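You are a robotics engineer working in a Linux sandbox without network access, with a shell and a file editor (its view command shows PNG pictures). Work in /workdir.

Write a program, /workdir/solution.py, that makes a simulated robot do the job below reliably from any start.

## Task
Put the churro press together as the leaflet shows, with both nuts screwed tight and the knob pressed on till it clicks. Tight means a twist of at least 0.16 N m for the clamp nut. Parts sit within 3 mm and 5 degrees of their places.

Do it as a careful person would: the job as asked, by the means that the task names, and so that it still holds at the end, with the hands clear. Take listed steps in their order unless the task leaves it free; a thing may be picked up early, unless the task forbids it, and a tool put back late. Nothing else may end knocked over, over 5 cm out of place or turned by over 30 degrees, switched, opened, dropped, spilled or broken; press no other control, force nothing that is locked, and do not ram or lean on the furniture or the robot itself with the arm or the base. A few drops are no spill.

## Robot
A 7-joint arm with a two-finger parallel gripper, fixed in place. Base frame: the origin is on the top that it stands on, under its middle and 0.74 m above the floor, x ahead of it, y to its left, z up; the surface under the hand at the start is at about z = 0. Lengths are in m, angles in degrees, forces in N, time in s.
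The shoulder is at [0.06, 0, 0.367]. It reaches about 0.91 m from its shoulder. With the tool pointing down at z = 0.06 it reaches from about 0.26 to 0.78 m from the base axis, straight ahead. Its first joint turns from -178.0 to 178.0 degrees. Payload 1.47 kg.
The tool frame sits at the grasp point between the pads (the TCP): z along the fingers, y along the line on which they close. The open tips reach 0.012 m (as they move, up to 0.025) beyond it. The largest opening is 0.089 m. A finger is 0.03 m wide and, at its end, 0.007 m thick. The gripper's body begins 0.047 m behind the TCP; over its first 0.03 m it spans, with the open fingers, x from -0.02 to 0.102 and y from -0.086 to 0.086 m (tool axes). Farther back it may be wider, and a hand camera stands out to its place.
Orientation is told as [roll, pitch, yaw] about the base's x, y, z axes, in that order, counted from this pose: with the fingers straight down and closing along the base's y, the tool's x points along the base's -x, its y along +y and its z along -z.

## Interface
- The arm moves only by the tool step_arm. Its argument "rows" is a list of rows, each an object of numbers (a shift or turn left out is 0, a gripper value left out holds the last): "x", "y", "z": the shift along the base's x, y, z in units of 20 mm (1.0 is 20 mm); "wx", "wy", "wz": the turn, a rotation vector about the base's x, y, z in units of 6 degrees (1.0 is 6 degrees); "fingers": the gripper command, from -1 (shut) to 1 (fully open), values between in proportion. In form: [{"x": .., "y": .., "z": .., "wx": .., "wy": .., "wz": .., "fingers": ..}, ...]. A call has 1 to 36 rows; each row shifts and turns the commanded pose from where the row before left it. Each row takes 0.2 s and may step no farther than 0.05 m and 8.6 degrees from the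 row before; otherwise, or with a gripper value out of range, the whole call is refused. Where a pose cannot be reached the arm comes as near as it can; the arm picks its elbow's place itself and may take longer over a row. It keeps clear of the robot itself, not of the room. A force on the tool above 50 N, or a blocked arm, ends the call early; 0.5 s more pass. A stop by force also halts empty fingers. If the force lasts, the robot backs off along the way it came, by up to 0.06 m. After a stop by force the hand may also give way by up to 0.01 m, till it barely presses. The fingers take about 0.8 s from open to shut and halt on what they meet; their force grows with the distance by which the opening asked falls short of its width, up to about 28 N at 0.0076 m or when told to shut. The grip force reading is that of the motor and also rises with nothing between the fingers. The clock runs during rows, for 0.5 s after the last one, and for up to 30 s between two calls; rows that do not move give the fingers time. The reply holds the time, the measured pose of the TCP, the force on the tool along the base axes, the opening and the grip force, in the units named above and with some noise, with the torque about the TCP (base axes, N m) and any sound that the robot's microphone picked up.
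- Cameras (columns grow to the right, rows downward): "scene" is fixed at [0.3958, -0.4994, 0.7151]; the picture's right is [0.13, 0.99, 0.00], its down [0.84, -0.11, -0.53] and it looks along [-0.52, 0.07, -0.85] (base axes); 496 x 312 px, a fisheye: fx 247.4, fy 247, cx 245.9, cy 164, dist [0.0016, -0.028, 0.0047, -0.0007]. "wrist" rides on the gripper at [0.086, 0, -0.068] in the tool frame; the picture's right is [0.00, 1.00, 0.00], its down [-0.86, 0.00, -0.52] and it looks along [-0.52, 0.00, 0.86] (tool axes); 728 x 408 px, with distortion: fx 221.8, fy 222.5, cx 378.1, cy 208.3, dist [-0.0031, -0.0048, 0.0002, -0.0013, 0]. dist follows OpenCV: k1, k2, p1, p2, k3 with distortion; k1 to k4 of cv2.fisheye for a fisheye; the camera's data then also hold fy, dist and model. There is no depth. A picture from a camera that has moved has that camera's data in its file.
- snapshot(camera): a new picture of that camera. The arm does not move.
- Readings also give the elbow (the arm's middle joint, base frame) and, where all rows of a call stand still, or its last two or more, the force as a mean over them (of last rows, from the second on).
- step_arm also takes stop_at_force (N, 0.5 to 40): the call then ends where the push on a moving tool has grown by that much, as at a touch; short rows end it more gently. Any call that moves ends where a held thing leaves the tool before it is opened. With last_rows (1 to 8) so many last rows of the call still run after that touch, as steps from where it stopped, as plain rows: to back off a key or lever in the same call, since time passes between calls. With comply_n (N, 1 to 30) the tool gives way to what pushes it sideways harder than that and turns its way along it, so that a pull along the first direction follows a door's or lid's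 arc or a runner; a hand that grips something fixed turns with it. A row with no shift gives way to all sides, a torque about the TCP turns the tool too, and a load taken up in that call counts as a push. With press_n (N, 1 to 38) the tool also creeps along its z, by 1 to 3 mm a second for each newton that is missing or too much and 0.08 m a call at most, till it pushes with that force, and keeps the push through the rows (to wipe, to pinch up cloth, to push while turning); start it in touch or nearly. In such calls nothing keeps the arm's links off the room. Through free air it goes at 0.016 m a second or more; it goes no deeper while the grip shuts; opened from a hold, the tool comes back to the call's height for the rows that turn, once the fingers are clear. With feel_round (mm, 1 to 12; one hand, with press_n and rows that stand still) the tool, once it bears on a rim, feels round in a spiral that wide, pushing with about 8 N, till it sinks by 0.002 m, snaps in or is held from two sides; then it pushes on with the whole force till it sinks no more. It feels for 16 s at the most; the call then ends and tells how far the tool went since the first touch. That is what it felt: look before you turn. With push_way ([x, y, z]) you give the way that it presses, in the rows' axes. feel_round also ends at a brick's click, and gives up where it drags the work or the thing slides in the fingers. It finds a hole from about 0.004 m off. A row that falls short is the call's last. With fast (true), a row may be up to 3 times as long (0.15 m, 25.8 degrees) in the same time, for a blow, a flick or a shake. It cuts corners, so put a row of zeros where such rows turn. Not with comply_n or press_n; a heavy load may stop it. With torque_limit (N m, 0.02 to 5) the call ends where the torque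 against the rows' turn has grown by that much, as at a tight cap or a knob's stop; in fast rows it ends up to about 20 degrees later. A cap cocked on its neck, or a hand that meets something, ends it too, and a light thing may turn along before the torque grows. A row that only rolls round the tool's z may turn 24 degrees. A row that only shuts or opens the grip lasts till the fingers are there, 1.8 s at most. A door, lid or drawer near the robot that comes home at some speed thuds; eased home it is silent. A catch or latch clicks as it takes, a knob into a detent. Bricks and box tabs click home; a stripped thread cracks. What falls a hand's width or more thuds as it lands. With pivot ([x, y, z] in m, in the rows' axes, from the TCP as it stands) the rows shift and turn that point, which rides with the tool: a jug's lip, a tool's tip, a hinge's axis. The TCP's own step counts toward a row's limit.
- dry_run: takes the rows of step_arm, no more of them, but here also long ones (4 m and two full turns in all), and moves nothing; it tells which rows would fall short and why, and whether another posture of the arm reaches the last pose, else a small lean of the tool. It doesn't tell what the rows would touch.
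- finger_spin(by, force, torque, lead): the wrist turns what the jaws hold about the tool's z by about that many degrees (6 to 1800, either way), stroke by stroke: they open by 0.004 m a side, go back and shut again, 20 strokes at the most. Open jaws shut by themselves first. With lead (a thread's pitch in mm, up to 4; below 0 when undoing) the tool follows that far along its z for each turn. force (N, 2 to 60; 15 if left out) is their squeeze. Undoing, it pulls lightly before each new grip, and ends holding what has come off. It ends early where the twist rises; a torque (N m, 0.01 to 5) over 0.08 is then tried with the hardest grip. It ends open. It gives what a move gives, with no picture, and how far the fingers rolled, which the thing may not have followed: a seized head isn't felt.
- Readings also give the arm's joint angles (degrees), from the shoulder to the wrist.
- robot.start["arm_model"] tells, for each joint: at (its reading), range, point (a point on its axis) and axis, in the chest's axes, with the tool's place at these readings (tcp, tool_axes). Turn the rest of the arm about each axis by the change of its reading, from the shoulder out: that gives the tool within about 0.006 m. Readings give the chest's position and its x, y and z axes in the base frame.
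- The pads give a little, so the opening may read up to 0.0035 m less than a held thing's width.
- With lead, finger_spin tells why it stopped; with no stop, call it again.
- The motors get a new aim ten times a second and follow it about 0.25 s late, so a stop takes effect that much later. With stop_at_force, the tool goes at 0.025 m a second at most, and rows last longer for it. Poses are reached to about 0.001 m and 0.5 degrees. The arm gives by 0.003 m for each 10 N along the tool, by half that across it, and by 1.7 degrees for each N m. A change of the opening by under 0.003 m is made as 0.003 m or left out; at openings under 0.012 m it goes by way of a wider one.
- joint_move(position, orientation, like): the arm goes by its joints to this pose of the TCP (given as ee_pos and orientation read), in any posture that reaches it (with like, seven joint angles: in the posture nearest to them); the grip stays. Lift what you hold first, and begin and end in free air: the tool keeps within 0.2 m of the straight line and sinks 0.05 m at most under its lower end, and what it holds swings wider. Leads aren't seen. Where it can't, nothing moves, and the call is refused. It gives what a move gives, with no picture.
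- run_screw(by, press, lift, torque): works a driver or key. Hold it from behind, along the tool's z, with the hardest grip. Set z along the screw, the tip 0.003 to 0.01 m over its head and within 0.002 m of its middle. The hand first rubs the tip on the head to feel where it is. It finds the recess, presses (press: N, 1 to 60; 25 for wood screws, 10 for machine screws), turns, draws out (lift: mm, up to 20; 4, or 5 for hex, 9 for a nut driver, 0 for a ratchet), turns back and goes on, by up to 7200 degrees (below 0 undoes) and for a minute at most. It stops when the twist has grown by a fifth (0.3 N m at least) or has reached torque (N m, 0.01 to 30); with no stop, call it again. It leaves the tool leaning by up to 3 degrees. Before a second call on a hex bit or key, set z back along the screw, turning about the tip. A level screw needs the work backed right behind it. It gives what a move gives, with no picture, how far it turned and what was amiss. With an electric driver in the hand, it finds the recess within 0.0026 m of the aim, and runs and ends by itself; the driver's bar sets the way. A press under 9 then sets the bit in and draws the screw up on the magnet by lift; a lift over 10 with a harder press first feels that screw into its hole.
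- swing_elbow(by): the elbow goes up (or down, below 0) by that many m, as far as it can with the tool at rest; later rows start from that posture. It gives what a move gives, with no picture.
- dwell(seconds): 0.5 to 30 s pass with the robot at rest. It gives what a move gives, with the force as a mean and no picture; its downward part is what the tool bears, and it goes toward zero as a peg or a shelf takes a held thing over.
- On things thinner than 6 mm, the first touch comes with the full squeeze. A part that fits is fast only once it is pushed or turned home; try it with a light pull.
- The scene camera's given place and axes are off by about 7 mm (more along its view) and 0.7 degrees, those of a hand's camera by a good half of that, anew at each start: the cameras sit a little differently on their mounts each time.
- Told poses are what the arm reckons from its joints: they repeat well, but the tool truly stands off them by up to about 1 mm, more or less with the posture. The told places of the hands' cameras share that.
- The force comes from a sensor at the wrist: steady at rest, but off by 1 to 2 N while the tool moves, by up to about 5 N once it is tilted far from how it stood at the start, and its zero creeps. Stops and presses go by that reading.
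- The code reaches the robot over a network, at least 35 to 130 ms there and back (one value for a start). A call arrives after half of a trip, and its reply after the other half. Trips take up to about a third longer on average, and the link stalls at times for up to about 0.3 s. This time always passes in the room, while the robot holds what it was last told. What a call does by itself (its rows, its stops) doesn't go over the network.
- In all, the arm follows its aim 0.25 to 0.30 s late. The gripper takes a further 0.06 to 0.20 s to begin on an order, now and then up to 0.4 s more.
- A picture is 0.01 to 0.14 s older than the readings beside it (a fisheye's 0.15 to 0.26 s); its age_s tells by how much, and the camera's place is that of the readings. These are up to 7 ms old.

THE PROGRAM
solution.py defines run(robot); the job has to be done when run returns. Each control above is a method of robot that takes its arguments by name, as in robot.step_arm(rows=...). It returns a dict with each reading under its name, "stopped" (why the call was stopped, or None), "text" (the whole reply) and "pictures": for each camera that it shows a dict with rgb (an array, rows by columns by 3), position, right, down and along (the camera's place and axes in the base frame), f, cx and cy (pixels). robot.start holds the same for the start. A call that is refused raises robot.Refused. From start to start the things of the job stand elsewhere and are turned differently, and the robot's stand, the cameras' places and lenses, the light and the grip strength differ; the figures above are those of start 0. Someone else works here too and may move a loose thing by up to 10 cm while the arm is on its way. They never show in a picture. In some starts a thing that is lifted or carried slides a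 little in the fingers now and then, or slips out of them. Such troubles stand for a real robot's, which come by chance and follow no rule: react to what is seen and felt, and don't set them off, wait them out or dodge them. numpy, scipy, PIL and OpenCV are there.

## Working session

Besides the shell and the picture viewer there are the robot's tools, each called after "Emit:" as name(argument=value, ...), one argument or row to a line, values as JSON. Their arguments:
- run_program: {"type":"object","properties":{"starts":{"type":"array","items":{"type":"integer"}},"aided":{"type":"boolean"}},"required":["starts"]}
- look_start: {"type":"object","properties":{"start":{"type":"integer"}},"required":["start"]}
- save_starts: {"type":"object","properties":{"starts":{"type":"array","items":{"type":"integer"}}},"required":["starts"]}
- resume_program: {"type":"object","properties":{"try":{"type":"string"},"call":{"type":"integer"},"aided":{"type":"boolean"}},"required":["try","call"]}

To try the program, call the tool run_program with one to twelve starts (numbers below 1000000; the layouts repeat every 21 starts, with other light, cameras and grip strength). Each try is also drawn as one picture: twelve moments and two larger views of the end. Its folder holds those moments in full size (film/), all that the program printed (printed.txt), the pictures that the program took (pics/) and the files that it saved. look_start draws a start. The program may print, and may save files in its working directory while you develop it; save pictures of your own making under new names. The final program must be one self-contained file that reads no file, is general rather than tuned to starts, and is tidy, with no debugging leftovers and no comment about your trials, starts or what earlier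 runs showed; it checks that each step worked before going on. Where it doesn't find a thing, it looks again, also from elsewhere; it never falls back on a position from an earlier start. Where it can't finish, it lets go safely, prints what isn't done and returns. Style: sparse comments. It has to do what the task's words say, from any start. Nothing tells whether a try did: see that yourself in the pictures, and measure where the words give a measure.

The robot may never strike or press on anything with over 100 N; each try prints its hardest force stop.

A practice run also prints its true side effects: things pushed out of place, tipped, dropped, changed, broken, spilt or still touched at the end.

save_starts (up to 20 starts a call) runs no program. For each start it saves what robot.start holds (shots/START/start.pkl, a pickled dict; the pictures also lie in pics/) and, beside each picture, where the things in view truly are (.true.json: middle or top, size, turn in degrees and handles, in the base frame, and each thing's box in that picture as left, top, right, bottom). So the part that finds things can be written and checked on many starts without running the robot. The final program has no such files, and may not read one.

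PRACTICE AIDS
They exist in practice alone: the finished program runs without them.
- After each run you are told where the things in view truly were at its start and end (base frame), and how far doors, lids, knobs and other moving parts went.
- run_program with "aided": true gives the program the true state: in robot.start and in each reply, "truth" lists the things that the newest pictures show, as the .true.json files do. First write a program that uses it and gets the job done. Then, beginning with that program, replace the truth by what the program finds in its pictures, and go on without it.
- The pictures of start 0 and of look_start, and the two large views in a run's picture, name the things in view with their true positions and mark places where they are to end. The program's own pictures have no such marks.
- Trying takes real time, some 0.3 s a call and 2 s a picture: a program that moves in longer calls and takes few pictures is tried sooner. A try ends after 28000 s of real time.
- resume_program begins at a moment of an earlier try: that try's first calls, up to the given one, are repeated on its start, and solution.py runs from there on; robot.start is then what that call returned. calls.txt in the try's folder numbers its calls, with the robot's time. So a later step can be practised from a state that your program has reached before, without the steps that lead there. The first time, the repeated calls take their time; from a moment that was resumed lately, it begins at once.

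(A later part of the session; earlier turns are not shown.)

```bash
cd /workdir; cat src/c_parts.py src/f_plan.py
```

```text
# ---------------------------------------------------------------- the parts
# Each has its origin under its middle and x along its length.

ALL, NEAR, FAR = 0, 1, -1


def edge(half, corner, z, side=ALL, at=0.0):
    """Points, outward normals and visible side of a level outline."""
    rows = []
    inner = np.array(half) - corner
    for quarter, sign in enumerate(([1, 1], [-1, 1], [-1, -1], [1, -1])):
        start = quarter * np.pi / 2
        count = int(np.clip(corner / 0.0018, 4, 14))
        for angle in start + (np.arange(count) + 0.5) / count * np.pi / 2:
            normal = np.array([np.cos(angle), np.sin(angle)])
            rows.append([*inner * sign + corner * normal, z, *normal, 0, side])
        normal, length = np.array([np.cos(start), np.sin(start)]), inner[1 - quarter % 2]
        for s in np.linspace(-length, length, int(length / 0.0016)):
            rows.append([*normal * half + s * normal[::-1], z, *normal, 0, side])
    return np.array(rows) + [at, 0, 0, 0, 0, 0, 0]


def circle(radius, z, side=ALL, at=0.0):
    return edge((radius, radius), radius, z, side, at)


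Solid = namedtuple('Solid', 'half corner bottom top at', defaults=[0.0])


def drum(radius, bottom, top, at=0.0):
    return Solid((radius, radius), radius, bottom, top, at)


class Part:
    """A part's shape and looks; tilts are those in degrees at which it can come to rest."""

    def __init__(self, colour, level, solids, edges, hole=0.0, tilts=(0,)):
        self.colour, self.level, self.solids, self.hole, self.tilts = colour, level, solids, hole, np.radians(tilts)
        self.flank = 'grey' if colour in ('bright line', 'pale') else colour
        self.edges = np.vstack(edges)
        self.half, self.corner = max(solids)[:2]
        self.height = max(solid.top for solid in solids)
        self.long = self.half[0] > self.half[1]
        self.hulls = [np.vstack([edge(solid.half, solid.corner, z, at=solid.at)[::2, :3] for z in solid[2:4]])
                      for solid in solids]
        self.points = np.vstack(self.hulls)
        self.spheres = np.unique([[x, 0, z, half[1]] for half, _, bottom, top, _ in solids
                                  for x in np.linspace(-1, 1, 7) * (half[0] - half[1])
                                  for z in np.arange(bottom + 0.6 * half[1], max(top, bottom + half[1]), 0.015)], axis=0)

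    def middle(self, pose):
        return apply(pose, [0, 0, self.height / 2])

    def resting(self, middle, yaw=0.0, tilt=0.0):
        """Its pose on the table, with its top tilted towards the yaw."""
        pose = frame(middle[:2], about_z(yaw) @ rotation([0, tilt, 0])) @ frame([0, 0, -self.height / 2])
        return raised(pose, -apply(pose, self.points)[:, 2].min())


def slab(colour, half, corner, height, holes, hole=0.0):
    outline = [edge(half, corner, height), edge(half, corner, 0, NEAR)]
    return Part(colour, height / 2, [Solid(half, corner, 0, height)],
                outline + [circle(radius, height, ALL, x) for x, radius in holes], hole)


POST, POST_TOP, POST_SHOULDER, BASE_TOP, ROD_RADIUS = 0.078, 0.245, 0.076, 0.016, 0.0045
POSTS = (-POST, POST)
ROD_END, PAN_MOUTH = circle(0.0036, 0.152), edge((0.0422, 0.0252), 0.0052, 0.017)
PARTS = {
    'stand': Part('teal', 0.01, [Solid((0.11, 0.065), 0.0127, 0, BASE_TOP)]
                  + [drum(radius, 0, top, x) for x in POSTS for radius, top in ((0.01, POST_SHOULDER), (0.004, POST_TOP))],
                  [edge((0.11, 0.065), 0.0127, BASE_TOP, FAR)] + [circle(0.009, POST_SHOULDER, ALL, x) for x in POSTS]
                  + [circle(0.0031, POST_TOP, FAR, x) for x in POSTS]),
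    'pan': Part('yellow', 0.009, [Solid((0.045, 0.028), 0.008, 0, 0.018)],
                [edge((0.045, 0.028), 0.008, 0.0173, FAR), edge((0.0422, 0.0252), 0.0052, 0.017, NEAR),
                 edge((0.045, 0.028), 0.008, 0.0022, NEAR)]),
    'plate': slab('grey', (0.094, 0.027), 0.009, 0.012, [(0, 0.0187), (-POST, 0.0049), (POST, 0.0049)], 0.0187),
    'bar': slab('dark', (0.094, 0.018), 0.008, 0.014, [(0, 0.0058), (-POST, 0.005), (POST, 0.005)]),
    'holder': Part('blue', 0.03, [drum(0.0175, 0, 0.014), drum(0.0295, 0.014, 0.044)],
                   [circle(0.0297, 0.044), circle(0.0297, 0.0138, NEAR)], tilts=(0, 90, 180)),
    'nozzle': Part('yellow', 0.035, [drum(0.011, 0, 0.029), drum(0.025, 0.029, 0.037)],
                   [circle(0.025, 0.037), circle(0.0246, 0.0284, NEAR), circle(0.0107, 0.037)], tilts=(0, 64, 90, 180)),
    'knob': Part('red', 0.025, [drum(0.011, 0, 0.016), drum(0.024, 0.016, 0.028), drum(0.016, 0.028, 0.034)],
                 [circle(0.0235, 0.0283, FAR), circle(0.0236, 0.0162, NEAR)], tilts=(0, 51, 90, 180)),
    'ring': Part('red', 0.004, [drum(0.025, 0, 0.008)],
                 [circle(0.0248, 0.0076, FAR), circle(0.0246, 0.0004, NEAR), circle(0.0179, 0.0073, NEAR),
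                  circle(0.0182, 0.0009, FAR)], 0.017),
    'collar': Part('green', 0.006, [drum(0.014, 0, 0.012)],
                   [circle(0.0139, 0.012), circle(0.0135, 0.0012, NEAR), circle(0.0054, 0.012)], tilts=(0, 90)),
    'barrel': Part('bright line', 0.11, [drum(0.0255, 0, 0.11)],
                   [circle(0.0255, 0.11), circle(0.0224, 0.11)], 0.0215, (0, 90)),
    'plunger': Part('pale', 0.01, [drum(0.0215, 0, 0.016), drum(ROD_RADIUS, 0.016, 0.152)],
                    [circle(0.0213, 0.016), circle(0.0213, 0.0004, NEAR)], tilts=(0, 97)),
    'nut': Part('dark', 0.008, [drum(0.0155, 0, 0.015)],
                [circle(0.0152, 0.015), circle(0.015, 0, NEAR)] + 3 * [circle(0.0042, 0.015)], tilts=(0, 90)),
    'rest': Part('bright line', 0.032, [drum(0.019, 0, 0.032)], [circle(0.019, 0.032), circle(0.012, 0.032)], 0.012),
}


def kind(name):
    return name.split()[-1]


def shape(name):
    return PARTS[kind(name)]


def tilt_of(pose):
    return np.arccos(np.clip(pose[2, 2], -1, 1))


def yaw_of(pose):
    """Like heading, but also for a part that is tilted about its y."""
    return np.arctan2(-pose[0, 1], pose[1, 1])


def upright(pose):
    return tilt_of(pose) < 0.15

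# ---------------------------------------------------------------- choosing grips and ways

Grip = namedtuple('Grip', 'at facing width tip spare fits')  # fits: good for putting the part in
Grasp = namedtuple('Grasp', 'hand grip direct')
TIPS = {'holder': 0.025, 'nozzle': 0.025, 'ring': 0.002, 'barrel': 0.083, 'plunger': 0.126, 'nut': 0.003,
        'collar': 0.002, 'knob': 0.014}
WAISTS = {'pan': 0.009, 'holder': 0.031, 'nozzle': 0.033, 'barrel': 0.07, 'plunger': 0.06, 'nut': 0.0075,
          'collar': 0.006, 'knob': 0.022}
LEANS = (0, 10, 20, 30, 38, 46, 54)
HEIGHTS = (0.1, 0.16, 0.22, 0.28, 0.33, 0.38, 0.43, 0.48)
ENDS, ALL_ROUND = np.radians([0, 180]), np.radians(np.arange(0, 360, 15))


def width_of(name):
    return 2 * ROD_RADIUS if name == 'plunger' else 2 * shape(name).half[1]


def grips(name):
    if name == 'pan':
        return ([Grip((0, y), a, 0.003, 0.007, 0.018, True) for y in (-0.0265, 0.0265) for a in ENDS]
                + [Grip((x, 0), a + np.pi / 2, 0.003, 0.006, 0.018, False) for x in (-0.0435, 0.0435) for a in ENDS]
                + [Grip((x, 0), a, 0.056, 0.003, 0.012, False) for x in (-0.02, 0, 0.02) for a in ENDS])
    along = np.linspace(-0.07, 0.07, 7)
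    if name == 'plate':
        return ([Grip((0, y), a, 0.0083, 0.002, 0.016, True) for y in (-0.0228, 0.0228) for a in ENDS]
                + [Grip((x, 0), a, 0.054, 0.002, 0.011, False) for x in along for a in ENDS])
    if name == 'bar':
        return [Grip((x, 0), a, 0.036, 0.002, 0.012, abs(x) < 0.001) for x in along for a in ENDS]
    return [Grip((0, 0), a, width_of(name), TIPS[kind(name)], 0.012, True) for a in ALL_ROUND]


def grips_as_it_lies(name, pose):
    """A level frame, and in it the grips. A toppled part is taken at its waist."""
    if upright(pose):
        return pose, grips(name)
    x, y, z = apply(pose, UP * WAISTS[kind(name)])
    spots, facings = ((-0.028, 0.028), ENDS) if shape(name).long else ([0], ALL_ROUND if tilt_of(pose) > 3 else ENDS)
    return flat(x, y, yaw_of(pose)), [Grip((along, 0), a, width_of(name), z - 0.009, 0.018, False)
                                      for along in spots for a in facings]


def hand_for(grip, lean=0.0, roll=0.0):
    """The tool pose in the grip's frame. A leaning finger takes the part with its lower corner."""
    axes = about_z(grip.facing) @ rotation([roll, 0, 0]) @ rotation([0, lean, 0]) @ DOWN
    aside = np.interp(abs(lean), [0, 0.26, 0.79], [0, 0.008, 0.013])
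    low = (0.015 - aside) * abs(np.sin(lean)) + (grip.width / 2 + 0.012) * abs(np.sin(roll))
    height = max(grip.tip, 0.002 + low)
    tip = np.array([*grip.at, height]) - np.sign(lean) * aside * axes[:, 0]
    return frame(tip - tip_reach(grip.width) * axes[:, 2], axes)


def backed(hand, by=0.06):
    return hand @ frame([0, 0, -by])


def lowest_of(spheres):
    return (spheres[:, 2] - spheres[:, 3]).min()


def room(hand, opening, obstacles, also=(), load=None):
    """By how much the arm stands clear of the obstacles, beyond a margin; also is only for the hand's body."""
    arm = posture(hand)
    if arm is None or abs(arm.joints[6]) > 162:
        return -1.0
    fingers, body = placed(hand, finger_spheres(round(opening, 3))), placed(hand, HAND_SPHERES)
    gaps = [clearance(fingers, obstacles) - 0.002, clearance(body, obstacles + list(also)) - 0.006,
            clearance(arm.spheres, obstacles + MOUNT[:1]) - 0.008, clearance(np.vstack([fingers, body]), MOUNT) - 0.012,
            lowest_of(body) - 0.006, lowest_of(arm.spheres) - 0.015]
    if load is not None:
        gaps.append(clearance(placed(hand, load), obstacles + MOUNT) - 0.002)
    return min(gaps)


def folded(hand):
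    """Whether the pose is so near the base that the elbow is at its stop."""
    return posture(hand).joints[3] > 177


def discomfort(hand, margin, roll=0):
    return (0.015 - min(margin, 0.015)) / 0.005 + 10 * (margin < 0) + ((posture(hand).joints[6] - roll) / 150) ** 2


def settings(name, pose, hand, opening):
    """Tool poses, turned about the closing line, that set the part down; the more upright, the earlier."""
    held, found = inverse(hand) @ pose, []
    for angle in [0] if upright(pose) else np.radians(np.arange(-120, 121, 4)):
        axes = rotation(hand[:3, 1] * angle) @ hand[:3, :3]
        if upright(frame([0], axes) @ held):
            axes = rotation(swing(axes @ held[:3, 2], UP)) @ axes
        turned = frame([0], axes)
        foot = apply(turned @ held, shape(name).points)[:, 2].min()
        fall = max(0, foot - lowest_of(placed(turned, finger_spheres(round(opening, 3)))),
                   foot + 0.008 - lowest_of(placed(turned, HAND_SPHERES)))
        wrist = fall - foot - WRIST_BACK * axes[2, 2] - WRIST_ASIDE * np.hypot(*axes[:2, 2])
        if wrist > 0.075 and fall < 0.012:
            found.append((tilt_of(turned @ held) / 0.1 + fall / 0.004, raised(turned, fall - foot)))
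    return sorted(found, key=lambda item: item[0])


def grasps(name, pose, obstacles):
    """The ways to take a part that lies at the pose, the best first."""
    found, itself = [], columns_of(name, pose)
    level, choices = grips_as_it_lies(name, pose)
    rolls = (0, 6, 11) if shape(name).long and upright(pose) else (0,)
    for effort, lean, roll in sorted((lean / 12 + roll / 2, lean, roll) for lean in LEANS for roll in rolls):
        if found and min(cost for cost, _ in found) < 4 + effort:
            break
        for grip, a, b in product(choices, {lean, -lean}, {roll, -roll}):
            if grip.width * roll > 0.41:
                continue
            hand, opening = level @ hand_for(grip, *np.radians([a, b])), grip.width + grip.spare
            margin = room(hand, opening, obstacles, itself)
            if margin > -0.006 and not folded(hand):
                margin = min(margin, room(backed(hand), opening, obstacles))
                direct = grip.fits and not effort
                outcomes = [(0, hand)] if upright(pose) else settings(name, pose, hand, grip.width)
                if margin > -0.006 and outcomes:
                    detour = 0 if direct else 4 + effort + abs(grip.at[0]) / 0.04 + 2 * outcomes[0][0]
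                    found.append((discomfort(hand, margin) + detour, Grasp(hand, grip, direct)))
    return [grasp for _, grasp in sorted(found, key=lambda item: item[0])]


def crossing_room(hand, opening, obstacles, load):
    spheres = [HAND_SPHERES, finger_spheres(round(opening, 3))] + ([] if load is None else [load])
    spheres, arm = placed(hand, np.vstack(spheres)), posture(hand)
    if arm is None:
        return -1.0
    return min(clearance(spheres, obstacles + MOUNT), clearance(arm.spheres, obstacles), lowest_of(spheres) - 0.025)


def way(start, end, opening, obstacles, load=None, lowest=0.0):
    """The lowest route on which arm and load stay well clear, else the clearest; None if none is clear."""
    best, steep = (-0.004, None), max(start[2, 2], end[2, 2]) > -0.55
    for inside, erect in ((1.0, steep), (1.0, True), (0.45, True), (0.33, True)):
        for height in HEIGHTS:
            if height > max(end[2, 3] - 0.05, lowest):
                legs = route(start, end, height, inside, erect)
                margin = min([crossing_room(pose, opening, obstacles, load) for pose in legs[1]] + [1])
                if margin > 0.02:
                    return legs
                if margin > best[0] + 0.002:
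                    best = margin, legs
    return best[1]


def kept_low(start, across, opening, obstacles, load):
    """The same crossing, but rising only where it must."""
    def at(pose, height):
        return raised(pose, min(height - pose[2, 3], 0))

    def clear(pose):
        return crossing_room(pose, opening, obstacles, load) > 0.025 and not folded(pose)

    poses, height, track = [], start[2, 3], [start] + across
    for here, ahead in zip(track, across):
        before = height
        while height < ahead[2, 3] and not (clear(at(here, height)) and clear(at(ahead, height))):
            height += 0.03
        if height > before:
            foot = poses[-1] if poses else start
            top = raised(foot, min(height, ahead[2, 3]) - foot[2, 3])
            if posture(top) is None:
                return None
            poses += [foot] + between(foot, top, 0.04) + [top]
        poses.append(at(ahead, height))
    return poses + between(poses[-1], across[-1], 0.04)


def way_out(hand, opening, load, obstacles):
    """The shortest level shift after which the load can rise past the robot's mount."""
    choices = [(0.0, np.zeros(3))]
    for length, angle in product(np.arange(0, 0.1, 0.01), np.radians(np.arange(0, 360, 20))):
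        shift = about_z(angle) @ [length, 0, 0]
        if clearance(placed(raised(shifted(hand, shift), 0.05), load), MOUNT) > 0.008:
            margin = min(room(shifted(hand, shift * s), opening, obstacles, load=load) for s in (0.5, 1))
            if not length or margin > 0:
                return shift
            choices.append((1 + margin, shift))
    return max(choices, key=lambda choice: choice[0])[1]


def resting_places(name, held, setting, start, opening, table):
    """Free spots near the start for the setting, from which the part can be taken again from above."""
    part, obstacles = shape(name), table.obstacles(but=name)
    setting = shifted(setting, -part.middle(setting @ held)[:2])
    leaning = setting[2, 2] > -0.97
    pointing = np.arctan2(setting[1, 2], setting[0, 2]) if leaning else to_polar(start)[0]
    spots = [from_polar(a, r, 0) for a in np.radians(np.arange(-100, 101, 5)) for r in np.arange(0.28, 0.63, 0.03)]
    spots.sort(key=lambda spot: gap(spot, start))
    for space, spot in product((0.06, 0.025), spots):
        if outside(spot[:2, 3], table.top) > -0.06 - space:
            continue
        for turn in [0] if setting[2, 2] > -0.7 else np.radians([0, 20, -20, 40, -40, 70, -70]):
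            hand = flat(*spot[:2, 3], to_polar(spot)[0] - pointing + turn) @ setting
            body = placed(hand @ held, part.spheres)
            if outside(body[:, :2], table.top).max() > -0.07 or clearance(body, obstacles + MOUNT) < space:
                continue
            place = flat(*spot[:2, 3], yaw_of(hand @ held))
            again = (place @ hand_for(grip) for grip in grips(name) if grip.fits)
            if (all(room(pose, opening, obstacles) > min(0.01, lowest_of(placed(pose, HAND_SPHERES)) - 0.0065)
                    for pose in (hand, backed(hand), raised(hand, 0.06)))
                    and not folded(hand) and any(room(other, opening, obstacles) > 0.012 for other in again)):
                yield hand
                break
```

```bash
cd /workdir; cat src/g_hand.py
```

```text
# ---------------------------------------------------------------- fetching parts

SURVEY = [(-80, 0.33, 0), (-62, 0.38, 33), (-22, 0.38, 33), (0, 0.33, 0), (22, 0.38, 33), (62, 0.38, 33), (80, 0.33, 0)]
SURVEY_HEIGHT, SAFE_HEIGHT = 0.42, 0.38
EVERYTHING = ['stand'] + LOOSE[:-2] + ['rest'] + LOOSE[-2:]
SEAT_SPREAD = [0.003, 0.003, 0.004, 0.007, 0.007, 0.007]


class Lost(Failed):
    """A part is nowhere to be seen."""


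class Fetcher:
    """Finds parts, takes them and keeps track of how they sit in the fingers."""

    def __init__(self, robot):
        self.arm, self.table = Arm(robot), Table()
        self.camera = Camera(inverse(self.arm.pose) @ told_pose(robot.start['pictures']['wrist']))
        self.name = self.grip = self.held = self.held_view = None

    @property
    def stand(self):
        return self.table.things['stand']

    def look(self):
        return View(self.arm.robot.snapshot(camera='wrist')['pictures']['wrist'], self.arm.opening, self.camera)

    def cross(self, poses):
        for first in range(0, len(poses), 14):
            batch = poses[first:first + 14]
            if not self.arm.follow(batch, still=first + 14 >= len(poses)):
                if self.arm.bumped:
                    raise Failed('the arm met something on its way')
                self.arm.straighten()
                reached = np.argmin([np.linalg.norm(pose - self.arm.aim) for pose in batch])
                if not self.arm.follow(batch[reached:], still=1):
                    raise Failed('the arm did not get where it should')
            self.arm.straighten()

    def way_to(self, pose, lowest=0.0):
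        """The poses across to above the pose, with a load as low as may be, and those down to it; or None."""
        arm, obstacles = self.arm, self.table.obstacles()
        load = placed(self.held, shape(self.name).spheres) if arm.holding else None
        legs = way(arm.aim, pose, arm.opening, obstacles, load, lowest)
        if legs is None:
            return None
        up, across, down = legs
        low = arm.holding and across and not lowest and kept_low(arm.aim, across, arm.opening, obstacles, load)
        return low if low and arm.can_follow(low, arm.opening) else up + across, down

    def descend(self, poses):
        if not self.arm.follow(poses, still=1, stop_at_force=6):
            raise Failed('the arm met something on its way down')

    def go(self, pose, lowest=0.0):
        legs = self.way_to(pose, lowest)
        if legs is None:
            raise Failed('the arm has no clear way')
        self.cross(legs[0])
        self.descend(legs[1])

    def rise(self):
        """Takes the empty hand up above the work, points it down, opens it and brings the elbow up."""
        arm = self.arm
        arm.aim = arm.pose
        arm.lift(np.clip(SAFE_HEIGHT - arm.aim[2, 3], 0, 0.05), 0.012)
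        azimuth, radius, height, _, _, roll = to_polar(arm.aim)
        top = within_reach([azimuth, radius, max(height, SAFE_HEIGHT), 0, 0, roll])
        arm.follow(sum(route(arm.aim, top, SAFE_HEIGHT), []))
        arm.grip(FULL_OPEN)
        arm.straighten()

    def survey(self, turn=0):
        views = []
        for azimuth, radius, lean in SURVEY[::1 if to_polar(self.arm.aim)[0] < 0 else -1]:
            pose = from_polar(np.radians(azimuth + turn), radius, SURVEY_HEIGHT, np.radians(lean), 0, np.radians(3 * turn))
            self.cross(sum(route(self.arm.aim, pose, SURVEY_HEIGHT, 0.38), []))
            views.append(self.look())
        return views

    def get_bearings(self):
        arm = self.arm
        arm.grip(FULL_OPEN)
        arm.lift(max(0.0, SURVEY_HEIGHT - arm.aim[2, 3]), 0.04)
        arm.repose(from_polar(to_polar(arm.aim)[0], 0.35, SURVEY_HEIGHT))
        views = self.survey()
        self.camera.balance(views)
        self.table.find_room(views)
        if self.table.find(views, ['stand']):
            views += self.survey(turn=14)
            if self.table.find(views, ['stand']):
                raise Failed('the stand is not to be seen')
        self.table.find(views, EVERYTHING)
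        views += self.views_of_stand()
        self.measure_stand(views, SEAT_SPREAD)
        self.table.find(views, EVERYTHING[1:])

    def views_of_stand(self):
        hands = [self.stand @ flat(0, 0, turn, 0.31) @ frame([0], DOWN) for turn in np.radians([50, 130, 230, 310])]
        hands = [hand for hand in hands if room(hand, self.arm.opening, self.table.obstacles()) > 0]
        views = []
        for hand in sorted(hands, key=lambda hand: to_polar(hand)[5]):
            self.go(hand)
            views.append(self.look())
        return views

    def measure_stand(self, views, seat_spread=None):
        if not views:
            return
        edges = shape('stand').edges
        pose, _ = fit(views, edges[edges[:, 2] == BASE_TOP], self.stand, [0.01, 0.01, 0, 0, 0, 0.05],
                      reaches=(9, 6, 4), seat_spread=seat_spread)
        pose, _ = fit(views, edges, pose, [0.01, 0.01, 0.002, 0, 0, 0.05], reaches=(5, 3, 2, 1.5), seat_spread=seat_spread)
        self.table.things['stand'] = flat(*pose[:2, 3], heading(pose))

    def search(self, name):
        self.rise()
        for turn in (14, -14, 0):
            views = self.survey(turn)
            self.table.refresh(views)
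            if self.table.find_again(views, name):
                return True
        return False

    def choose_grasp(self, name, missed):
        """The best grasp that the arm can reach, unlike those that have missed."""
        choices = grasps(name, self.table.things[name], self.table.obstacles(but=name))
        choices.sort(key=lambda grasp: sum(np.linalg.norm(grasp.hand - hand) < 0.5 for hand in missed))
        for grasp in choices[:16]:
            opening = grasp.grip.width + grasp.grip.spare
            legs = way(self.arm.aim, backed(grasp.hand), opening, self.table.obstacles(), lowest=0.27)
            if legs and self.arm.can_follow(sum(legs, []) + [grasp.hand], opening):
                return grasp, legs
        raise Failed(f'there is no room to take the {name}')

    def hover_over(self, name, missed):
        """Brings the open fingers over the part; gives the grasp, or None if it does not lie as expected."""
        arm, table = self.arm, self.table
        if name not in table.things and not self.search(name):
            raise Lost(f'the {name} is not to be seen')
        if arm.drift > 12:
            self.rise()
        planned_at = table.things[name]
        grasp, (up, across, down) = self.choose_grasp(name, missed)
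        opening = grasp.grip.width + grasp.grip.spare
        self.cross(up + across)
        views = [self.look()]
        table.refresh(views)
        if gap(table.things[name], planned_at) > 0.015 or room(backed(grasp.hand), opening, table.obstacles()) < -0.01:
            return None
        arm.grip(opening)
        self.descend(down)
        views.append(self.look())
        pose = table.locate(views, name)
        if pose is not None:
            table.things[name] = pose
            hand = pose @ inverse(planned_at) @ grasp.hand
            alike = abs(tilt_of(pose) - tilt_of(planned_at)) < 0.1 and abs(wrap(yaw_of(pose) - yaw_of(planned_at))) < 0.5
            if alike and room(hand, opening, table.obstacles(but=name)) > -0.008:
                return grasp._replace(hand=hand)
        arm.follow(down[::-1] + (up + across)[-1:])
        if pose is None:
            arm.grip(FULL_OPEN)
            table.find_again([views[-1], self.look()], name, planned_at[:2, 3], 0.25)
        return None

    def close_on(self, name, grasp):
        arm, grip = self.arm, grasp.grip
        arm.move(backed(grasp.hand, 0.045))
        arm.aim = arm.pose
        if arm.move(grasp.hand, 0.004, still=1, stop_at_force=4):
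            arm.grip(grip.width - (0.004 if name == 'ring' else 0.012))
            view = self.look()
            pose = self.table.gripped(view, name, grasp) if abs(arm.opening - grip.width) < 0.004 else None
            if pose is not None:
                self.name, self.grip, self.held, self.held_view = name, grip, inverse(view.hand) @ pose, view
                del self.table.things[name]
                arm.holding = True
                self.lift_clear()
                return True
            arm.grip(grip.width + grip.spare)
        arm.move(backed(grasp.hand))
        return False

    def lift_clear(self):
        arm, load = self.arm, placed(self.held, shape(self.name).spheres)
        low = raised(arm.aim, 0.022)
        shift = way_out(low, arm.opening, load, self.table.obstacles())
        poses = [low, shifted(low, shift), raised(shifted(low, shift), 0.023)]
        arm.follow([pose for a, b in zip([arm.aim] + poses, poses) for pose in between(a, b, 0.012)])

    def check_held(self):
        """Measures anew how the part sits in the fingers; True if it has slid."""
        view, edges = self.look(), shape(self.name).edges
        before = self.held_view.hand @ self.held
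        if unmoved(self.held_view, view, edges, before):
            return False
        bias = inverse(fit_held(self.held_view, edges, before, STRAIGHT)[0]) @ before
        expected = view.hand @ self.held @ inverse(bias)
        pose, share = slid_to(view, edges, expected)
        held = inverse(view.hand) @ pose @ bias
        slid = share > 0.3 and abs(apply(held, edges[:, :3]) - apply(self.held, edges[:, :3])).max() > 0.001
        if slid:
            self.held, self.held_view = held, view
        return slid

    def let_go(self):
        self.arm.holding = False
        self.arm.grip(self.grip.width + self.grip.spare)

    def spot_for_held(self, lowest):
        arm, opening = self.arm, self.grip.width + self.grip.spare
        for _, setting in settings(self.name, arm.aim @ self.held, arm.aim, self.grip.width)[:9:2]:
            for hand in islice(resting_places(self.name, self.held, setting, arm.aim, opening, self.table), 8):
                legs = self.way_to(raised(hand, 0.025), lowest)
                if legs and arm.can_follow(sum(legs, []) + [hand], arm.opening):
                    return hand, legs
        raise Failed(f'there is no room to put the {self.name} down')

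    def set_down(self, lowest=0.0):
        """Puts the held part down at a free spot, as nearly upright as the hand can bring it."""
        arm, part = self.arm, shape(self.name)
        hand, (across, down) = self.spot_for_held(lowest)
        self.cross(across)
        if arm.follow(down, stop_at_force=4) and arm.move(raised(hand, 0.006), 0.003, stop_at_force=2):
            arm.move(raised(hand, -0.003), 0.0007, stop_at_force=1.5)
        pose = arm.pose @ self.held
        tilt = min(part.tilts, key=lambda tilt: abs(tilt - tilt_of(pose)))
        yaw = yaw_of(pose) if upright(pose) else np.arctan2(pose[1, 2], pose[0, 2])
        self.table.things[self.name] = part.resting(part.middle(pose), yaw, tilt)
        self.let_go()
        arm.rest()
        arm.move(backed(arm.aim, 0.07), 0.015)

    def take(self, name):
        missed = []
        for _ in range(9):
            grasp = self.hover_over(name, missed[1:])
            if grasp is None:
                continue
            if not self.close_on(name, grasp):
                missed.append(grasp.hand)
            elif grasp.direct:
                return
            else:
                self.set_down()
        raise Failed(f'the {name} could not be taken')
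```

```bash
cd /workdir; cat src/h_job.py
```

```text
# ---------------------------------------------------------------- putting the press together

Step = namedtuple('Step', 'name entry seat into')  # heights of the part's foot, and what it goes into or onto
STEPS = [Step('pan', 0.02, 0.0155, 'stand'), Step('plate', 0.245, 0.0755, 'stand'),
         Step('holder', 0.0875, 0.073, 'plate'), Step('nozzle', 0.089, 0.063, 'holder'),
         Step('ring', 0.117, 0.1, 'holder'), Step('barrel', 0.117, 0.108, 'holder'),
         Step('plunger', 0.218, 0.108, 'barrel'), Step('bar', 0.26, 0.218, 'plunger'),
         Step('first nut', 0.245, 0.232, 'stand'), Step('second nut', 0.245, 0.232, 'stand'),
         Step('collar', 0.26, 0.232, 'plunger'), Step('knob', 0.26, 0.248, 'plunger')]
NUT_POSTS = {'first nut': -POST, 'second nut': POST}
HOLDER_RIM, THREAD_START, KNOB_CATCH = 0.117, 0.2405, 0.25
ON_PIN = {'first nut': THREAD_START, 'second nut': THREAD_START, 'knob': KNOB_CATCH}
NUT_TORQUE, THREAD_PITCH, SPIN = 0.25, 1.5, 600
TAPS = [np.zeros(2)] + [reach * np.array([np.cos(angle), np.sin(angle)]) for reach, angles in
                        ((0.0016, (0, 180, 60, 240, 120, 300)), (0.003, (0, 180, 45, 225, 135, 315, 90, 270)))
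                        for angle in np.radians(angles)]


class Job(Fetcher):
    def place_of(self, step):
        """Where the part belongs, by the stand."""
        return self.stand @ frame([NUT_POSTS.get(step.name, 0), 0, step.seat])

    def aim_of(self, step):
        """Where the part has to enter, by what it goes into."""
        place = self.place_of(step)
        if step.into != 'stand':
            place[:2, 3] = self.table.fitted[step.into][:2, 3]
        return place

    def turn_for(self, step):
        """How to turn the held part at its place so that the hand has the most room."""
        place, choices = self.place_of(step), []
        obstacles = self.table.wall + [c for thing in self.table.things.items() for c in columns_of(*thing)]
        for turn in np.radians(np.arange(0, 360, 180 if shape(step.name).long else 5)):
            hand = place @ flat(0, 0, turn) @ inverse(self.held)
            margin = min(room(raised(hand, up), self.grip.width + self.grip.spare, obstacles)
                         for up in np.arange(0, 0.28 - step.seat, 0.02))
            if margin > -0.01:
                choices.append((discomfort(hand, margin, roll=-75 * (step.name in NUT_POSTS)), turn))
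        if not choices:
            raise Failed(f'there is no room to put the {step.name} in')
        return min(choices)[1]

    def foot(self):
        return (self.arm.pose @ self.held)[2, 3]

    def hand_at(self, place, foot):
        return frame([*place[:2, 3], foot], place[:3, :3]) @ inverse(self.held)

    def lower(self, place, entry, goal):
        """Lowers the held part at the place, slowly at the entry and the goal, till it meets something."""
        heights = [self.foot()]
        while heights[-1] > goal - 0.003:
            ahead = min(h for h in heights[-1] - np.array([entry, goal]) if h > -0.004)
            heights.append(heights[-1] - np.clip(ahead - 0.002, 0.0008, 0.004))
        self.arm.follow([self.hand_at(place, z) for z in heights[1:]], stop_at_force=2.5)

    def has_slid(self):
        hidden = self.name == 'plunger' and self.foot() < 0.215
        return not hidden and self.check_held()

    def feel_round(self):
        self.arm.call('step_arm', rows=[{}] * 2, press_n=3, feel_round=3)
        self.arm.aim = self.arm.pose

    def insert(self, place, entry, goal):
        """Brings the part down to the goal height; where it stands on a rim, tries round about."""
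        deep_enough = goal + (0.02 if self.name == 'plunger' else min(0.0025, (entry - goal) / 2))
        aim, taps = place, iter(TAPS[1:])
        for attempt in range(len(TAPS) - 1):
            self.lower(aim, entry, goal)
            slid = self.has_slid()
            if self.foot() < deep_enough:
                return
            if not slid and (self.foot() < entry - 0.0025 or attempt % 6 == 4):
                self.feel_round()
                self.has_slid()
            if self.foot() < entry - 0.0025:
                aim = frame((self.arm.pose @ self.held)[:2, 3], place[:3, :3])
            elif not slid:
                aim = shifted(place, self.arm.aim[:3, :2] @ next(taps))
            self.arm.move(raised(self.arm.aim, 0.003), still=1)
            if self.name in NUT_POSTS and self.arm.reading['ft_force'][2] < -4:  # the thread holds it
                return
            self.arm.move(self.hand_at(aim, self.foot()))
        raise Failed(f'the {self.name} does not go in')

    def put_in(self, step):
        arm, name, turn = self.arm, step.name, flat(0, 0, self.turn_for(step))
        place = self.aim_of(step) @ turn
        self.go(self.hand_at(place, step.entry + 0.025))
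        self.check_held()
        arm.move(self.hand_at(place, step.entry + 0.012), 0.004)
        arm.aim = arm.pose
        if name in ('nozzle', 'ring'):  # the fingers have no room in the holder
            self.lower(place, 1, HOLDER_RIM - apply(inverse(self.held), UP * tip_reach(arm.opening))[2])
        elif name == 'bar':
            self.insert(place, step.entry, POST_TOP + 0.008)
            self.insert(self.place_of(step) @ turn, POST_TOP, step.seat)
        else:
            self.insert(place, step.entry, ON_PIN.get(name, step.seat))
        self.finish(step)

    def finish(self, step):
        if step.name in NUT_POSTS:
            return self.screw_down(step)
        if step.name == 'knob':
            self.press_on()
        self.arm.lift(0.0005)
        self.let_go()

    def is_down(self, step):
        """Whether the nut is seen nearer its seat than the start of the thread."""
        heights = [raised(self.aim_of(step), up) for up in np.arange(-0.002, 0.014, 0.0005)]
        return best_placed(self.look(), shape(step.name).edges, heights)[2, 3] < (step.seat + THREAD_START) / 2

    def screw_down(self, step):
        arm, turned = self.arm, 0
        arm.holding = False
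        top, travel = arm.pose[:3, 3], max(self.foot() - step.seat, 0.0)
        for _ in range(7):
            arm.call('finger_spin', by=SPIN, force=15, torque=NUT_TORQUE, lead=THREAD_PITCH)
            arm.aim = arm.pose
            if 'rose to the torque' not in arm.reading['text']:
                turned += SPIN
            elif turned >= 3 * SPIN or self.is_down(step):
                return
            else:
                arm.call('finger_spin', by=-SPIN, force=25, lead=-THREAD_PITCH)
                arm.aim, turned = arm.pose, max(turned - SPIN, 0)
                self.let_go()
            sunk = min(turned / 360 * THREAD_PITCH / 1000, travel)
            arm.move(frame(top - UP * sunk, about_z(heading(arm.aim)) @ DOWN))
        raise Failed(f'the {step.name} does not screw down')

    def press_on(self):
        for force in (16, 24, 34):
            self.arm.call('step_arm', rows=[{}] * 10, press_n=force)
            self.arm.aim = self.arm.pose
            if self.arm.clicked:
                return
        raise Failed('the knob does not click')

    def verify(self, step, view):
        """Whether the part sits at its place; notes exactly where."""
        part, place, fitted = shape(step.name), self.aim_of(step), self.table.fitted
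        edges = ROD_END if step.name == 'plunger' else part.edges
        pose, share = fit([view], edges, best_placed(view, edges, around(place, 0.003)),
                          [0.0015, 0.0015, 0.0005, 0, 0, 0.03 * part.long])
        if share < 0.3 or gap(pose, place) > 0.004 or step.name == 'plunger' and contrast(view, edges, pose) < 5:
            return False
        fitted[step.name] = pose
        if step.name in ('bar', 'collar'):
            guess = best_placed(view, ROD_END, around(frame([*pose[:2, 3], fitted['plunger'][2, 3]]), 0.0016))
            rod, share = fit([view], ROD_END, guess, [0.001, 0.001, 0, 0, 0, 0])
            fitted['plunger'][:2, 3] = (rod if share > 0.5 else pose)[:2, 3]
        return True

    def sits(self, step):
        """Draws back and looks whether the part sits at its place, if need be from a second side."""
        arm = self.arm
        arm.lift(0.02, 0.007)
        arm.grip(max(arm.opening, 0.06))
        rise = step.seat + 0.06 - self.foot()
        arm.move(raised(arm.aim, rise), 0.02, **({} if rise > 0 else {'stop_at_force': 3}))
        if self.verify(step, self.look()):
            return True
        arm.lift(max(0.0, 0.275 - arm.aim[2, 3]))
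        arm.move(arm.aim @ flat(0, 0, -np.sign(arm.reading['joint angles'][6]) * 0.8), still=1)
        return self.verify(step, self.look())

    def regrip(self, step):
        """Closes the fingers anew where a nut or the knob sits on its pin; True if it is there."""
        arm = self.arm
        place = flat(*self.aim_of(step)[:2, 3], heading(arm.aim), (ON_PIN[step.name] + step.seat) / 2)
        hand = place @ hand_for(self.grip._replace(facing=0))
        self.let_go()
        arm.move(raised(hand, max(arm.aim[2, 3] - hand[2, 3], 0.003)), 0.004)
        if arm.move(hand, 0.004, still=1, stop_at_force=4):
            arm.grip(self.grip.width - 0.012)
            if abs(arm.opening - self.grip.width) < 0.004:
                self.held, arm.holding = inverse(hand) @ place, True
                return True
            self.let_go()
        return False

    def put_away(self):
        """Draws the held part up from the press and puts it on the table, or else leaves it where it sticks."""
        arm = self.arm
        arm.aim = arm.pose
        clear = raised(arm.aim, max(0.0, 0.272 - self.foot()))
        if gap(arm.aim, self.stand) > 0.1 or arm.move(clear, 0.005, stop_at_force=6):
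            self.set_down(lowest=0.3)
        else:
            self.let_go()

    def follow_stand(self):
        before, fitted = self.stand, self.table.fitted
        self.rise()
        self.measure_stand(self.views_of_stand())
        for name in fitted:
            fitted[name] = self.stand @ inverse(before) @ fitted[name]

    def mend(self, step):
        """Gets over a slip or a setback; True if the part then sits at its place."""
        arm = self.arm
        arm.rest(1)
        if arm.holding:
            self.put_away()
        if step.name in self.table.things:
            self.follow_stand()
            return False
        if self.name != step.name or gap(arm.pose @ self.held, self.place_of(step)) > 0.01:
            return False
        if step.name in ON_PIN:
            if not self.regrip(step):
                return False
            self.finish(step)
        return self.sits(step)

    def fit_part(self, step):
        trouble = None
        for _ in range(7):
            try:
                if trouble and self.mend(step):
                    return
                self.take(step.name)
                self.put_in(step)
                if self.sits(step):
                    return
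                if not self.search(step.name):
                    print(f'The {step.name} was felt to go in and lies nowhere else, but is not seen at its place.')
                    self.table.fitted[step.name] = self.aim_of(step)
                    return
                trouble = Failed(f'the {step.name} does not stay at its place')
            except Lost:
                raise
            except Failed as failure:
                trouble = failure
        raise trouble

    def leave(self):
        """Ends with the hand empty and clear of the work."""
        with suppress(Failed):
            if self.arm.holding:
                self.put_away()
        with suppress(Failed):
            if self.arm.holding:
                self.arm.move(raised(self.arm.aim, -self.foot()), 0.004, stop_at_force=2.5)
                self.let_go()
        with suppress(Failed):
            self.rise()


def run(robot):
    job, steps = Job(robot), list(STEPS)
    try:
        job.get_bearings()
        while steps:
            job.fit_part(steps[0])
            del steps[0]
        print('The churro press is put together.')
    except Failed as failure:
        print(f'Stopped: {failure}. Not fitted: {", ".join(step.name for step in steps)}.')
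    job.leave()
```

```bash
cd /workdir; cat src/d_vision.py
```

```text
# ---------------------------------------------------------------- seeing

HUES = {'wood': (0.28, -0.32), 'grey': (0.0, 0.0), 'teal': (-0.26, 0.02), 'blue': (-0.2, 0.42), 'olive': (0.04, -0.4),
        'green': (-0.35, -0.42), 'red': (0.7, -0.14), 'yellow': (0.2, -0.92)}  # log(R/G), log(B/G)
CELL = 0.002


class Camera:
    """The wrist camera: its told seat on the hand, the error of that, and its colour cast."""

    def __init__(self, seat):
        self.seat = seat
        self.error = np.eye(4)
        self.cast = np.zeros(2)

    def balance(self, views):
        hues = np.vstack([view.hues[view.steep & (view.open_view > 0)][::7] for view in views]) - HUES['wood']
        for reach in (0.2, 0.15, 0.12):
            self.cast = np.median(hues[np.linalg.norm(hues - self.cast, axis=1) < reach], axis=0)


def told_pose(picture):
    axes = Rotation.from_matrix(np.array([picture[k] for k in ('right', 'down', 'along')]).T)
    return frame(picture['position'], axes.as_matrix())


class View:
    def __init__(self, picture, opening, camera):
        self.camera, self.told = camera, told_pose(picture)
        self.hand = self.told @ inverse(camera.seat)
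        self.lens = np.array([[picture['f'], 0, picture['cx']], [0, picture['fy'], picture['cy']], [0, 0, 1]])
        self.size = picture['rgb'].shape[1::-1]
        maps = cv2.initUndistortRectifyMap(self.lens, np.array(picture['dist'], float), None, self.lens,
                                           self.size, cv2.CV_32FC1)
        self.rgb = cv2.remap(np.asarray(picture['rgb'], np.uint8), *maps, cv2.INTER_CUBIC,
                             borderMode=cv2.BORDER_REPLICATE)
        self.open_view = np.zeros(self.size[::-1], np.uint8)
        self.open_view[3:-32, 3:-3] = 1
        fingers = finger_spheres(round(opening, 3))
        for side in (-1, 1):
            for section in range(6):
                spheres = fingers[fingers[:, 1] * side > 0][4 * section:4 * section + 8]
                self.hide(apply(self.hand, box_points(spheres)))

    @property
    def pose(self):
        return self.told @ self.camera.error

    def project(self, points, pose=None):
        pose = self.pose if pose is None else pose
        local = (points - pose[:3, 3]) @ pose[:3, :3] @ self.lens.T
        return local[..., :2] / np.maximum(local[..., 2:], 0.01)

    def hide(self, points, mask=None):
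        """Marks the hull of these points as not to be looked at."""
        hull = cv2.convexHull(self.project(points).clip(-9000, 9000).astype(np.int32))
        cv2.fillConvexPoly(self.open_view if mask is None else mask, hull, 0)

    def shows(self, pixels):
        x, y = np.moveaxis(pixels.round().clip(0, np.array(self.size) - 1).astype(int), -1, 0)
        return self.open_view[y, x] > 0

    @cached_property
    def steep(self):
        """Where the picture looks down steeply enough to tell places on the table."""
        pixels = np.dstack(np.meshgrid(np.arange(self.size[0]), np.arange(self.size[1]), [1]))
        rays = pixels @ (self.told[:3, :3] @ inverse(self.lens)).T
        return rays[..., 2] < -np.clip(self.told[2, 3] / 0.9, 0.25, 0.53) * np.linalg.norm(rays, axis=2)

    @cached_property
    def lab(self):
        return cv2.cvtColor(self.rgb.astype(np.float32) / 255, cv2.COLOR_RGB2Lab)

    @cached_property
    def log_rgb(self):
        return np.log(cv2.GaussianBlur(self.rgb.astype(np.float32), (0, 0), 0.7) + 8)

    @property
    def hues(self):
        return self.log_rgb[..., ::2] - self.log_rgb[..., 1:2]

    @cached_property
    def colours(self):
        """For each colour a map of where it shows."""
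        rgb = self.log_rgb
        red, blue = np.moveaxis(self.hues - np.float32(self.camera.cast), 2, 0)
        nearest = np.argmin([(red - r) ** 2 + (blue - b) ** 2 for r, b in HUES.values()], axis=0)
        maps = {name: nearest == i for i, name in enumerate(HUES)}
        wood = (maps['wood'] & (self.open_view > 0)).astype(np.float32)
        light = rgb[..., 1]
        around = cv2.blur(light * wood, (81, 81)) + 0.01 * (light * wood).sum() / (wood.sum() + 1)
        light = light - around / (cv2.blur(wood, (81, 81)) + 0.01)
        maps['dark'], maps['pale'] = maps['grey'] & (light < 0.1), maps['grey'] & (light > 0.1)
        maps['yellow'] |= (self.rgb[..., 1] > 235) & (blue < -0.06)
        maps['bright line'] = (cv2.morphologyEx(rgb[..., 2], cv2.MORPH_TOPHAT, np.ones((9, 9))) / 0.5).clip(0, 1)
        return {name: (255 * m).astype(np.uint8) for name, m in maps.items()}


def box_points(spheres):
    corners = np.array([[x, y, z] for x in (-1, 1) for y in (-1, 1) for z in (-1, 1)])
    return (spheres[:, None, :3] + corners * spheres[:, None, 3:]).reshape(-1, 3)


class Map:
    """A square of the table seen from straight above, put together from views."""

    def __init__(self, views, middle, reach, blind=()):
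        self.views, self.count = views, int(2 * reach / CELL)
        self.corner = np.array(middle[:2]) - reach
        self.grid = self.corner + CELL * np.dstack(np.meshgrid(*[np.arange(self.count)] * 2))
        self.masks = [view.open_view * view.steep for view in views]
        for view, mask in zip(views, self.masks):
            for points in blind:
                if (((points - view.pose[:3, 3]) @ view.pose[:3, 2]) > 0.02).all():
                    view.hide(points, mask)

    def layer(self, colour, level, only=None):
        """How much of the colour lies at that height, and by how many views each cell is seen."""
        sums = np.zeros((self.count, self.count, 2), np.float32)
        plane = np.array([[CELL, 0, self.corner[0]], [0, CELL, self.corner[1]], [0, 0, level], [0, 0, 1]])
        for view, mask in zip(self.views, self.masks):
            if only in (None, view):
                sums += cv2.warpPerspective(np.dstack([view.colours[colour] * mask, 255 * mask]),
                                            view.lens @ (inverse(view.pose) @ plane)[:3], (self.count, self.count),
                                            flags=cv2.INTER_LINEAR | cv2.WARP_INVERSE_MAP)
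        return sums[..., 0] / np.maximum(sums[..., 1], 1), sums[..., 1] / 255

    def covers(self, name, pose):
        """The share of the part's outline that would be in view."""
        part = shape(name)
        cells = (apply(pose, part.edges[:, :3])[None, :, :2] - self.corner) / CELL
        return (sample(self.layer(part.colour, part.level)[1], cells) > 0.5).mean()

    def find(self, name, allowed=None):
        """The best match of the part's colour and shape: its score, up to 1, and its pose."""
        part = shape(name)
        colour, seen = self.layer(part.colour, part.level)
        seen = seen.clip(0, 1)
        span = int((np.hypot(*part.half) + 0.014) / CELL)
        offsets = CELL * np.dstack(np.meshgrid(*[np.arange(-span, span + 1)] * 2))
        free = 1 if allowed is None else allowed(self.grid)
        best = (0.0, flat(*self.corner))
        for yaw in np.radians(np.arange(0, 180, 4) if shape(name).long else [0]):
            depth = outside(offsets, column(flat(0, 0, yaw), part.half, 0, part.corner))
            if part.hole:
                depth = np.maximum(depth, part.hole - np.hypot(offsets[..., 0], offsets[..., 1]))
            inner, outer = np.float32(depth < 0), np.float32((depth > 0.003) & (depth < 0.014))
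            inner, outer = inner / inner.sum(), outer / outer.sum()
            score = free * correlate((colour - 0.5) * seen, inner - outer)
            cell = np.unravel_index(score.argmax(), score.shape)
            if score[cell] > best[0]:
                best = (float(score[cell]), flat(*self.grid[cell], yaw))
        return best

    def study(self, name, allowed):
        """The way of lying whose outline best matches the part's colour in each view: its score and pose."""
        part, middle, level = shape(name), self.corner + CELL * self.count / 2, 0.015
        layers = [(view.pose[:3, 3], *self.layer(part.flank, level, view)) for view in self.views]
        layers = [(eye, colour * seen, seen) for eye, colour, seen in layers if seen.mean() > 0.3]
        free, best = allowed(self.grid), (0.0, flat(*middle))
        for tilt in part.tilts:
            for yaw in np.radians(np.arange(0, 360, 5) if 0 < tilt < 3 else [0]):
                common, either = np.zeros((2, self.count, self.count))
                for eye, colour, seen in layers:
                    inner = shadow(part, part.resting(middle, yaw, tilt), eye, level)
                    rim = cv2.dilate(inner, np.ones((11, 11))) - inner
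                    common += correlate(colour, inner)
                    either += correlate(0.8 * seen + 0.2, inner) + correlate(colour, rim)
                score = free * common / (either + 1)
                cell = np.unravel_index(score.argmax(), score.shape)
                if score[cell] > best[0]:
                    best = (float(score[cell]), part.resting(self.grid[cell], yaw, tilt))
        return best


def correlate(image, kernel):
    return cv2.filter2D(image, -1, kernel, borderType=cv2.BORDER_CONSTANT)


def shadow(part, pose, eye, level):
    """The map cells round the part's middle that it covers at that height, seen from the eye."""
    hulls = [apply(pose, hull) - eye for hull in part.hulls]
    hulls = [(eye + hull * (level - eye[2]) / hull[:, 2:] - part.middle(pose))[:, :2] / CELL for hull in hulls]
    span = int(min(abs(np.vstack(hulls)).max(), 60)) + 6
    fine = np.zeros((8 * span + 4, 8 * span + 4), np.float32)
    for hull in hulls:
        cv2.fillConvexPoly(fine, cv2.convexHull(np.int32(4 * (hull + span) + 2)), 1.0)
    return cv2.resize(fine, None, fx=0.25, fy=0.25, interpolation=cv2.INTER_AREA)


def outside(points, obstacle):
    """Signed level distance of points from an obstacle."""
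    x, y, yaw, half_x, half_y, corner = obstacle[:6]
    local = abs((points - [x, y]) @ about_z(yaw)[:2, :2]) - [half_x, half_y]
    return np.linalg.norm(local.clip(0), axis=-1) + local.max(axis=-1).clip(None, 0) - corner


def twist(values):
    return frame(values[:3], rotation(values[3:6]))


def trace(view, edges, pose):
    """The model's visible edge points, their pixels and their normals in the picture."""
    points, normals = apply(pose, edges[:, :3]), edges[:, 3:6] @ pose[:3, :3].T
    pixels = view.project(points)
    along = view.project(points + 1e-4 * np.cross(pose[:3, 2], normals)) - pixels
    across = along[:, ::-1] * [1, -1] / (np.linalg.norm(along, axis=1, keepdims=True) + 1e-12)
    facing = ((view.pose[:3, 3] - points) * normals).sum(axis=1)
    keep = (facing * edges[:, 6] >= 0) & view.shows(pixels)
    return edges[keep, :3], pixels[keep], across[keep]


def sample(image, pixels):
    pixels = pixels.astype(np.float32)
    return cv2.remap(image, pixels[..., 0], pixels[..., 1], cv2.INTER_CUBIC, borderMode=cv2.BORDER_REPLICATE)


def nearest_edges(view, pixels, across, reach):
    """How far along each normal the picture has an edge, and how strong that is."""
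    steps = np.arange(-reach - 2, reach + 2.01, 0.25)
    lines = pixels[:, None] + across[:, None] * steps[:, None]
    along = (across[:, ::-1] * [1, -1])[:, None]
    profile = np.mean([sample(view.lab, lines + side * along) for side in (-0.8, 0, 0.8)], axis=0)
    slope = 4 * np.linalg.norm(gaussian_filter1d(profile, 2, axis=1, order=1), axis=2)
    before, middle, after = slope[:, :-2], slope[:, 1:-1], slope[:, 2:]
    peaks = (middle >= before) & (middle > after) & (abs(steps[1:-1]) <= reach)
    best = np.arange(len(pixels)), (peaks * middle * np.exp(-(steps[1:-1] / reach) ** 2)).argmax(axis=1)
    fine = 0.125 * (before - after)[best] / np.minimum((before - 2 * middle + after)[best], -1e-9)
    darkness = (18 / (profile[..., 0].mean(axis=1).clip(0) + 1)).clip(1, 2.5)
    return steps[1:-1][best[1]] + fine * peaks[best], (middle * peaks)[best] * darkness


def contrast(view, edges, pose):
    """How strongly most of these edges show."""
    _, pixels, across = trace(view, edges, pose)
    return np.median(nearest_edges(view, pixels, across, 1.5)[1]) if len(pixels) else 0.0


def unmoved(before, after, edges, pose):
    """Whether the edges of a held part lie in the later view where they lay in the earlier."""
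    _, pixels, across = trace(before, edges, pose)
    (first, strength), (second, _) = (nearest_edges(view, pixels, across, 2) for view in (before, after))
    same = abs(first - second) < 0.6
    sets = [(strength > 3) & (abs(across[:, axis]) > 0.7) for axis in (0, 1)]
    return all(same[chosen].mean() > 0.6 for chosen in sets if chosen.any())


def best_placed(view, edges, poses):
    """Of these poses, which lie near one another, the one that puts the model on the strongest edges."""
    middle = poses[len(poses) // 2]
    points, _, across = trace(view, edges, middle)
    if len(points) < 8:
        return middle
    pixels = view.project(np.array([apply(pose, points) for pose in poses]))
    step = sample(view.lab, pixels + 0.7 * across) - sample(view.lab, pixels - 0.7 * across)
    return poses[np.sqrt(np.linalg.norm(step, axis=-1)).mean(axis=1).argmax()]


def around(pose, reach):
    line = np.linspace(-reach, reach, 2 * int(reach / 0.0008) + 1)
    return [shifted(pose, [x, y]) for x in line for y in line]


def fit(views, edges, pose, spread, basis=None, reaches=(3, 2, 1.5), seat_spread=None):
    """Lays the model's edges on those in the views, moving it within the spread of each axis of the basis.

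    With seat_spread the camera's seat is corrected too. Returns the pose and the share of edges that match.
    """
    camera = views[0].camera
    basis = pose if basis is None else basis
    local, seat = inverse(basis) @ pose, camera.error
    spread = np.r_[spread, np.zeros(6) if seat_spread is None else seat_spread]
    free = np.flatnonzero(spread)

    def unpack(x):
        values = np.zeros(12)
        values[free] = x * spread[free]
        return basis @ twist(values[:6]) @ local, seat @ twist(values[6:])

    def misses(x):
        model, error = unpack(x)
        return np.concatenate([((view.project(apply(model, points), view.told @ error) - found) * across).sum(axis=1)
                               for view, points, found, across in matches])

    x = np.zeros(len(free))
    for reach in reaches:
        matches, tried = [], 0
        for view in views:
            points, pixels, across = trace(view, edges, pose)
            if len(points):
                offset, strength = nearest_edges(view, pixels, across, reach)
                good = strength > 1.5
                matches.append((view, points[good], (pixels + across * offset[:, None])[good], across[good]))
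                tried += len(points)
        if tried < 12:
            return pose, 0.0
        slopes = np.array([misses(x + step) - misses(x) for step in 0.01 * np.eye(len(x))]).T / 0.01
        for scale in (reach, reach / 2, reach / 4, reach / 4):
            miss = misses(x)
            weighted = slopes.T / (1 + (miss / scale) ** 2)
            x = x - np.linalg.solve(weighted @ slopes + np.eye(len(x)), weighted @ miss + x)
        pose, camera.error = unpack(x)
    return pose, (abs(misses(x)) < 0.7).sum() / tried


STRAIGHT, ASKEW = [0.0004, 0.0003, 0.003, 0.003, 0.005, 0.005], [0.003, 0.0005, 0.003, 0.005, 0.08, 0.01]


def fit_held(view, edges, pose, spread):
    return fit([view], edges, pose, spread, view.hand @ frame([0, 0, 0.015]))


def slid_to(view, edges, pose):
    """Where a held part has slid: straight down between the pads, unless another way fits clearly better."""
    pads = view.hand @ frame([0, 0, 0.015])

    def best(xs, zs, tilts, spread):
        poses = [pads @ frame([x, 0, z], rotation([0, tilt, 0])) @ inverse(pads) @ pose
                 for x, z, tilt in product(xs, zs, np.radians(tilts))]
        return fit_held(view, edges, best_placed(view, edges, poses), spread)

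    straight = best([0], np.arange(-0.004, 0.012, 0.0005), [0], STRAIGHT)
    askew = best(np.linspace(-0.008, 0.008, 17), np.linspace(-0.006, 0.01, 17), np.linspace(-12, 12, 9), ASKEW)
    return askew if askew[1] > straight[1] + 0.15 else straight
```

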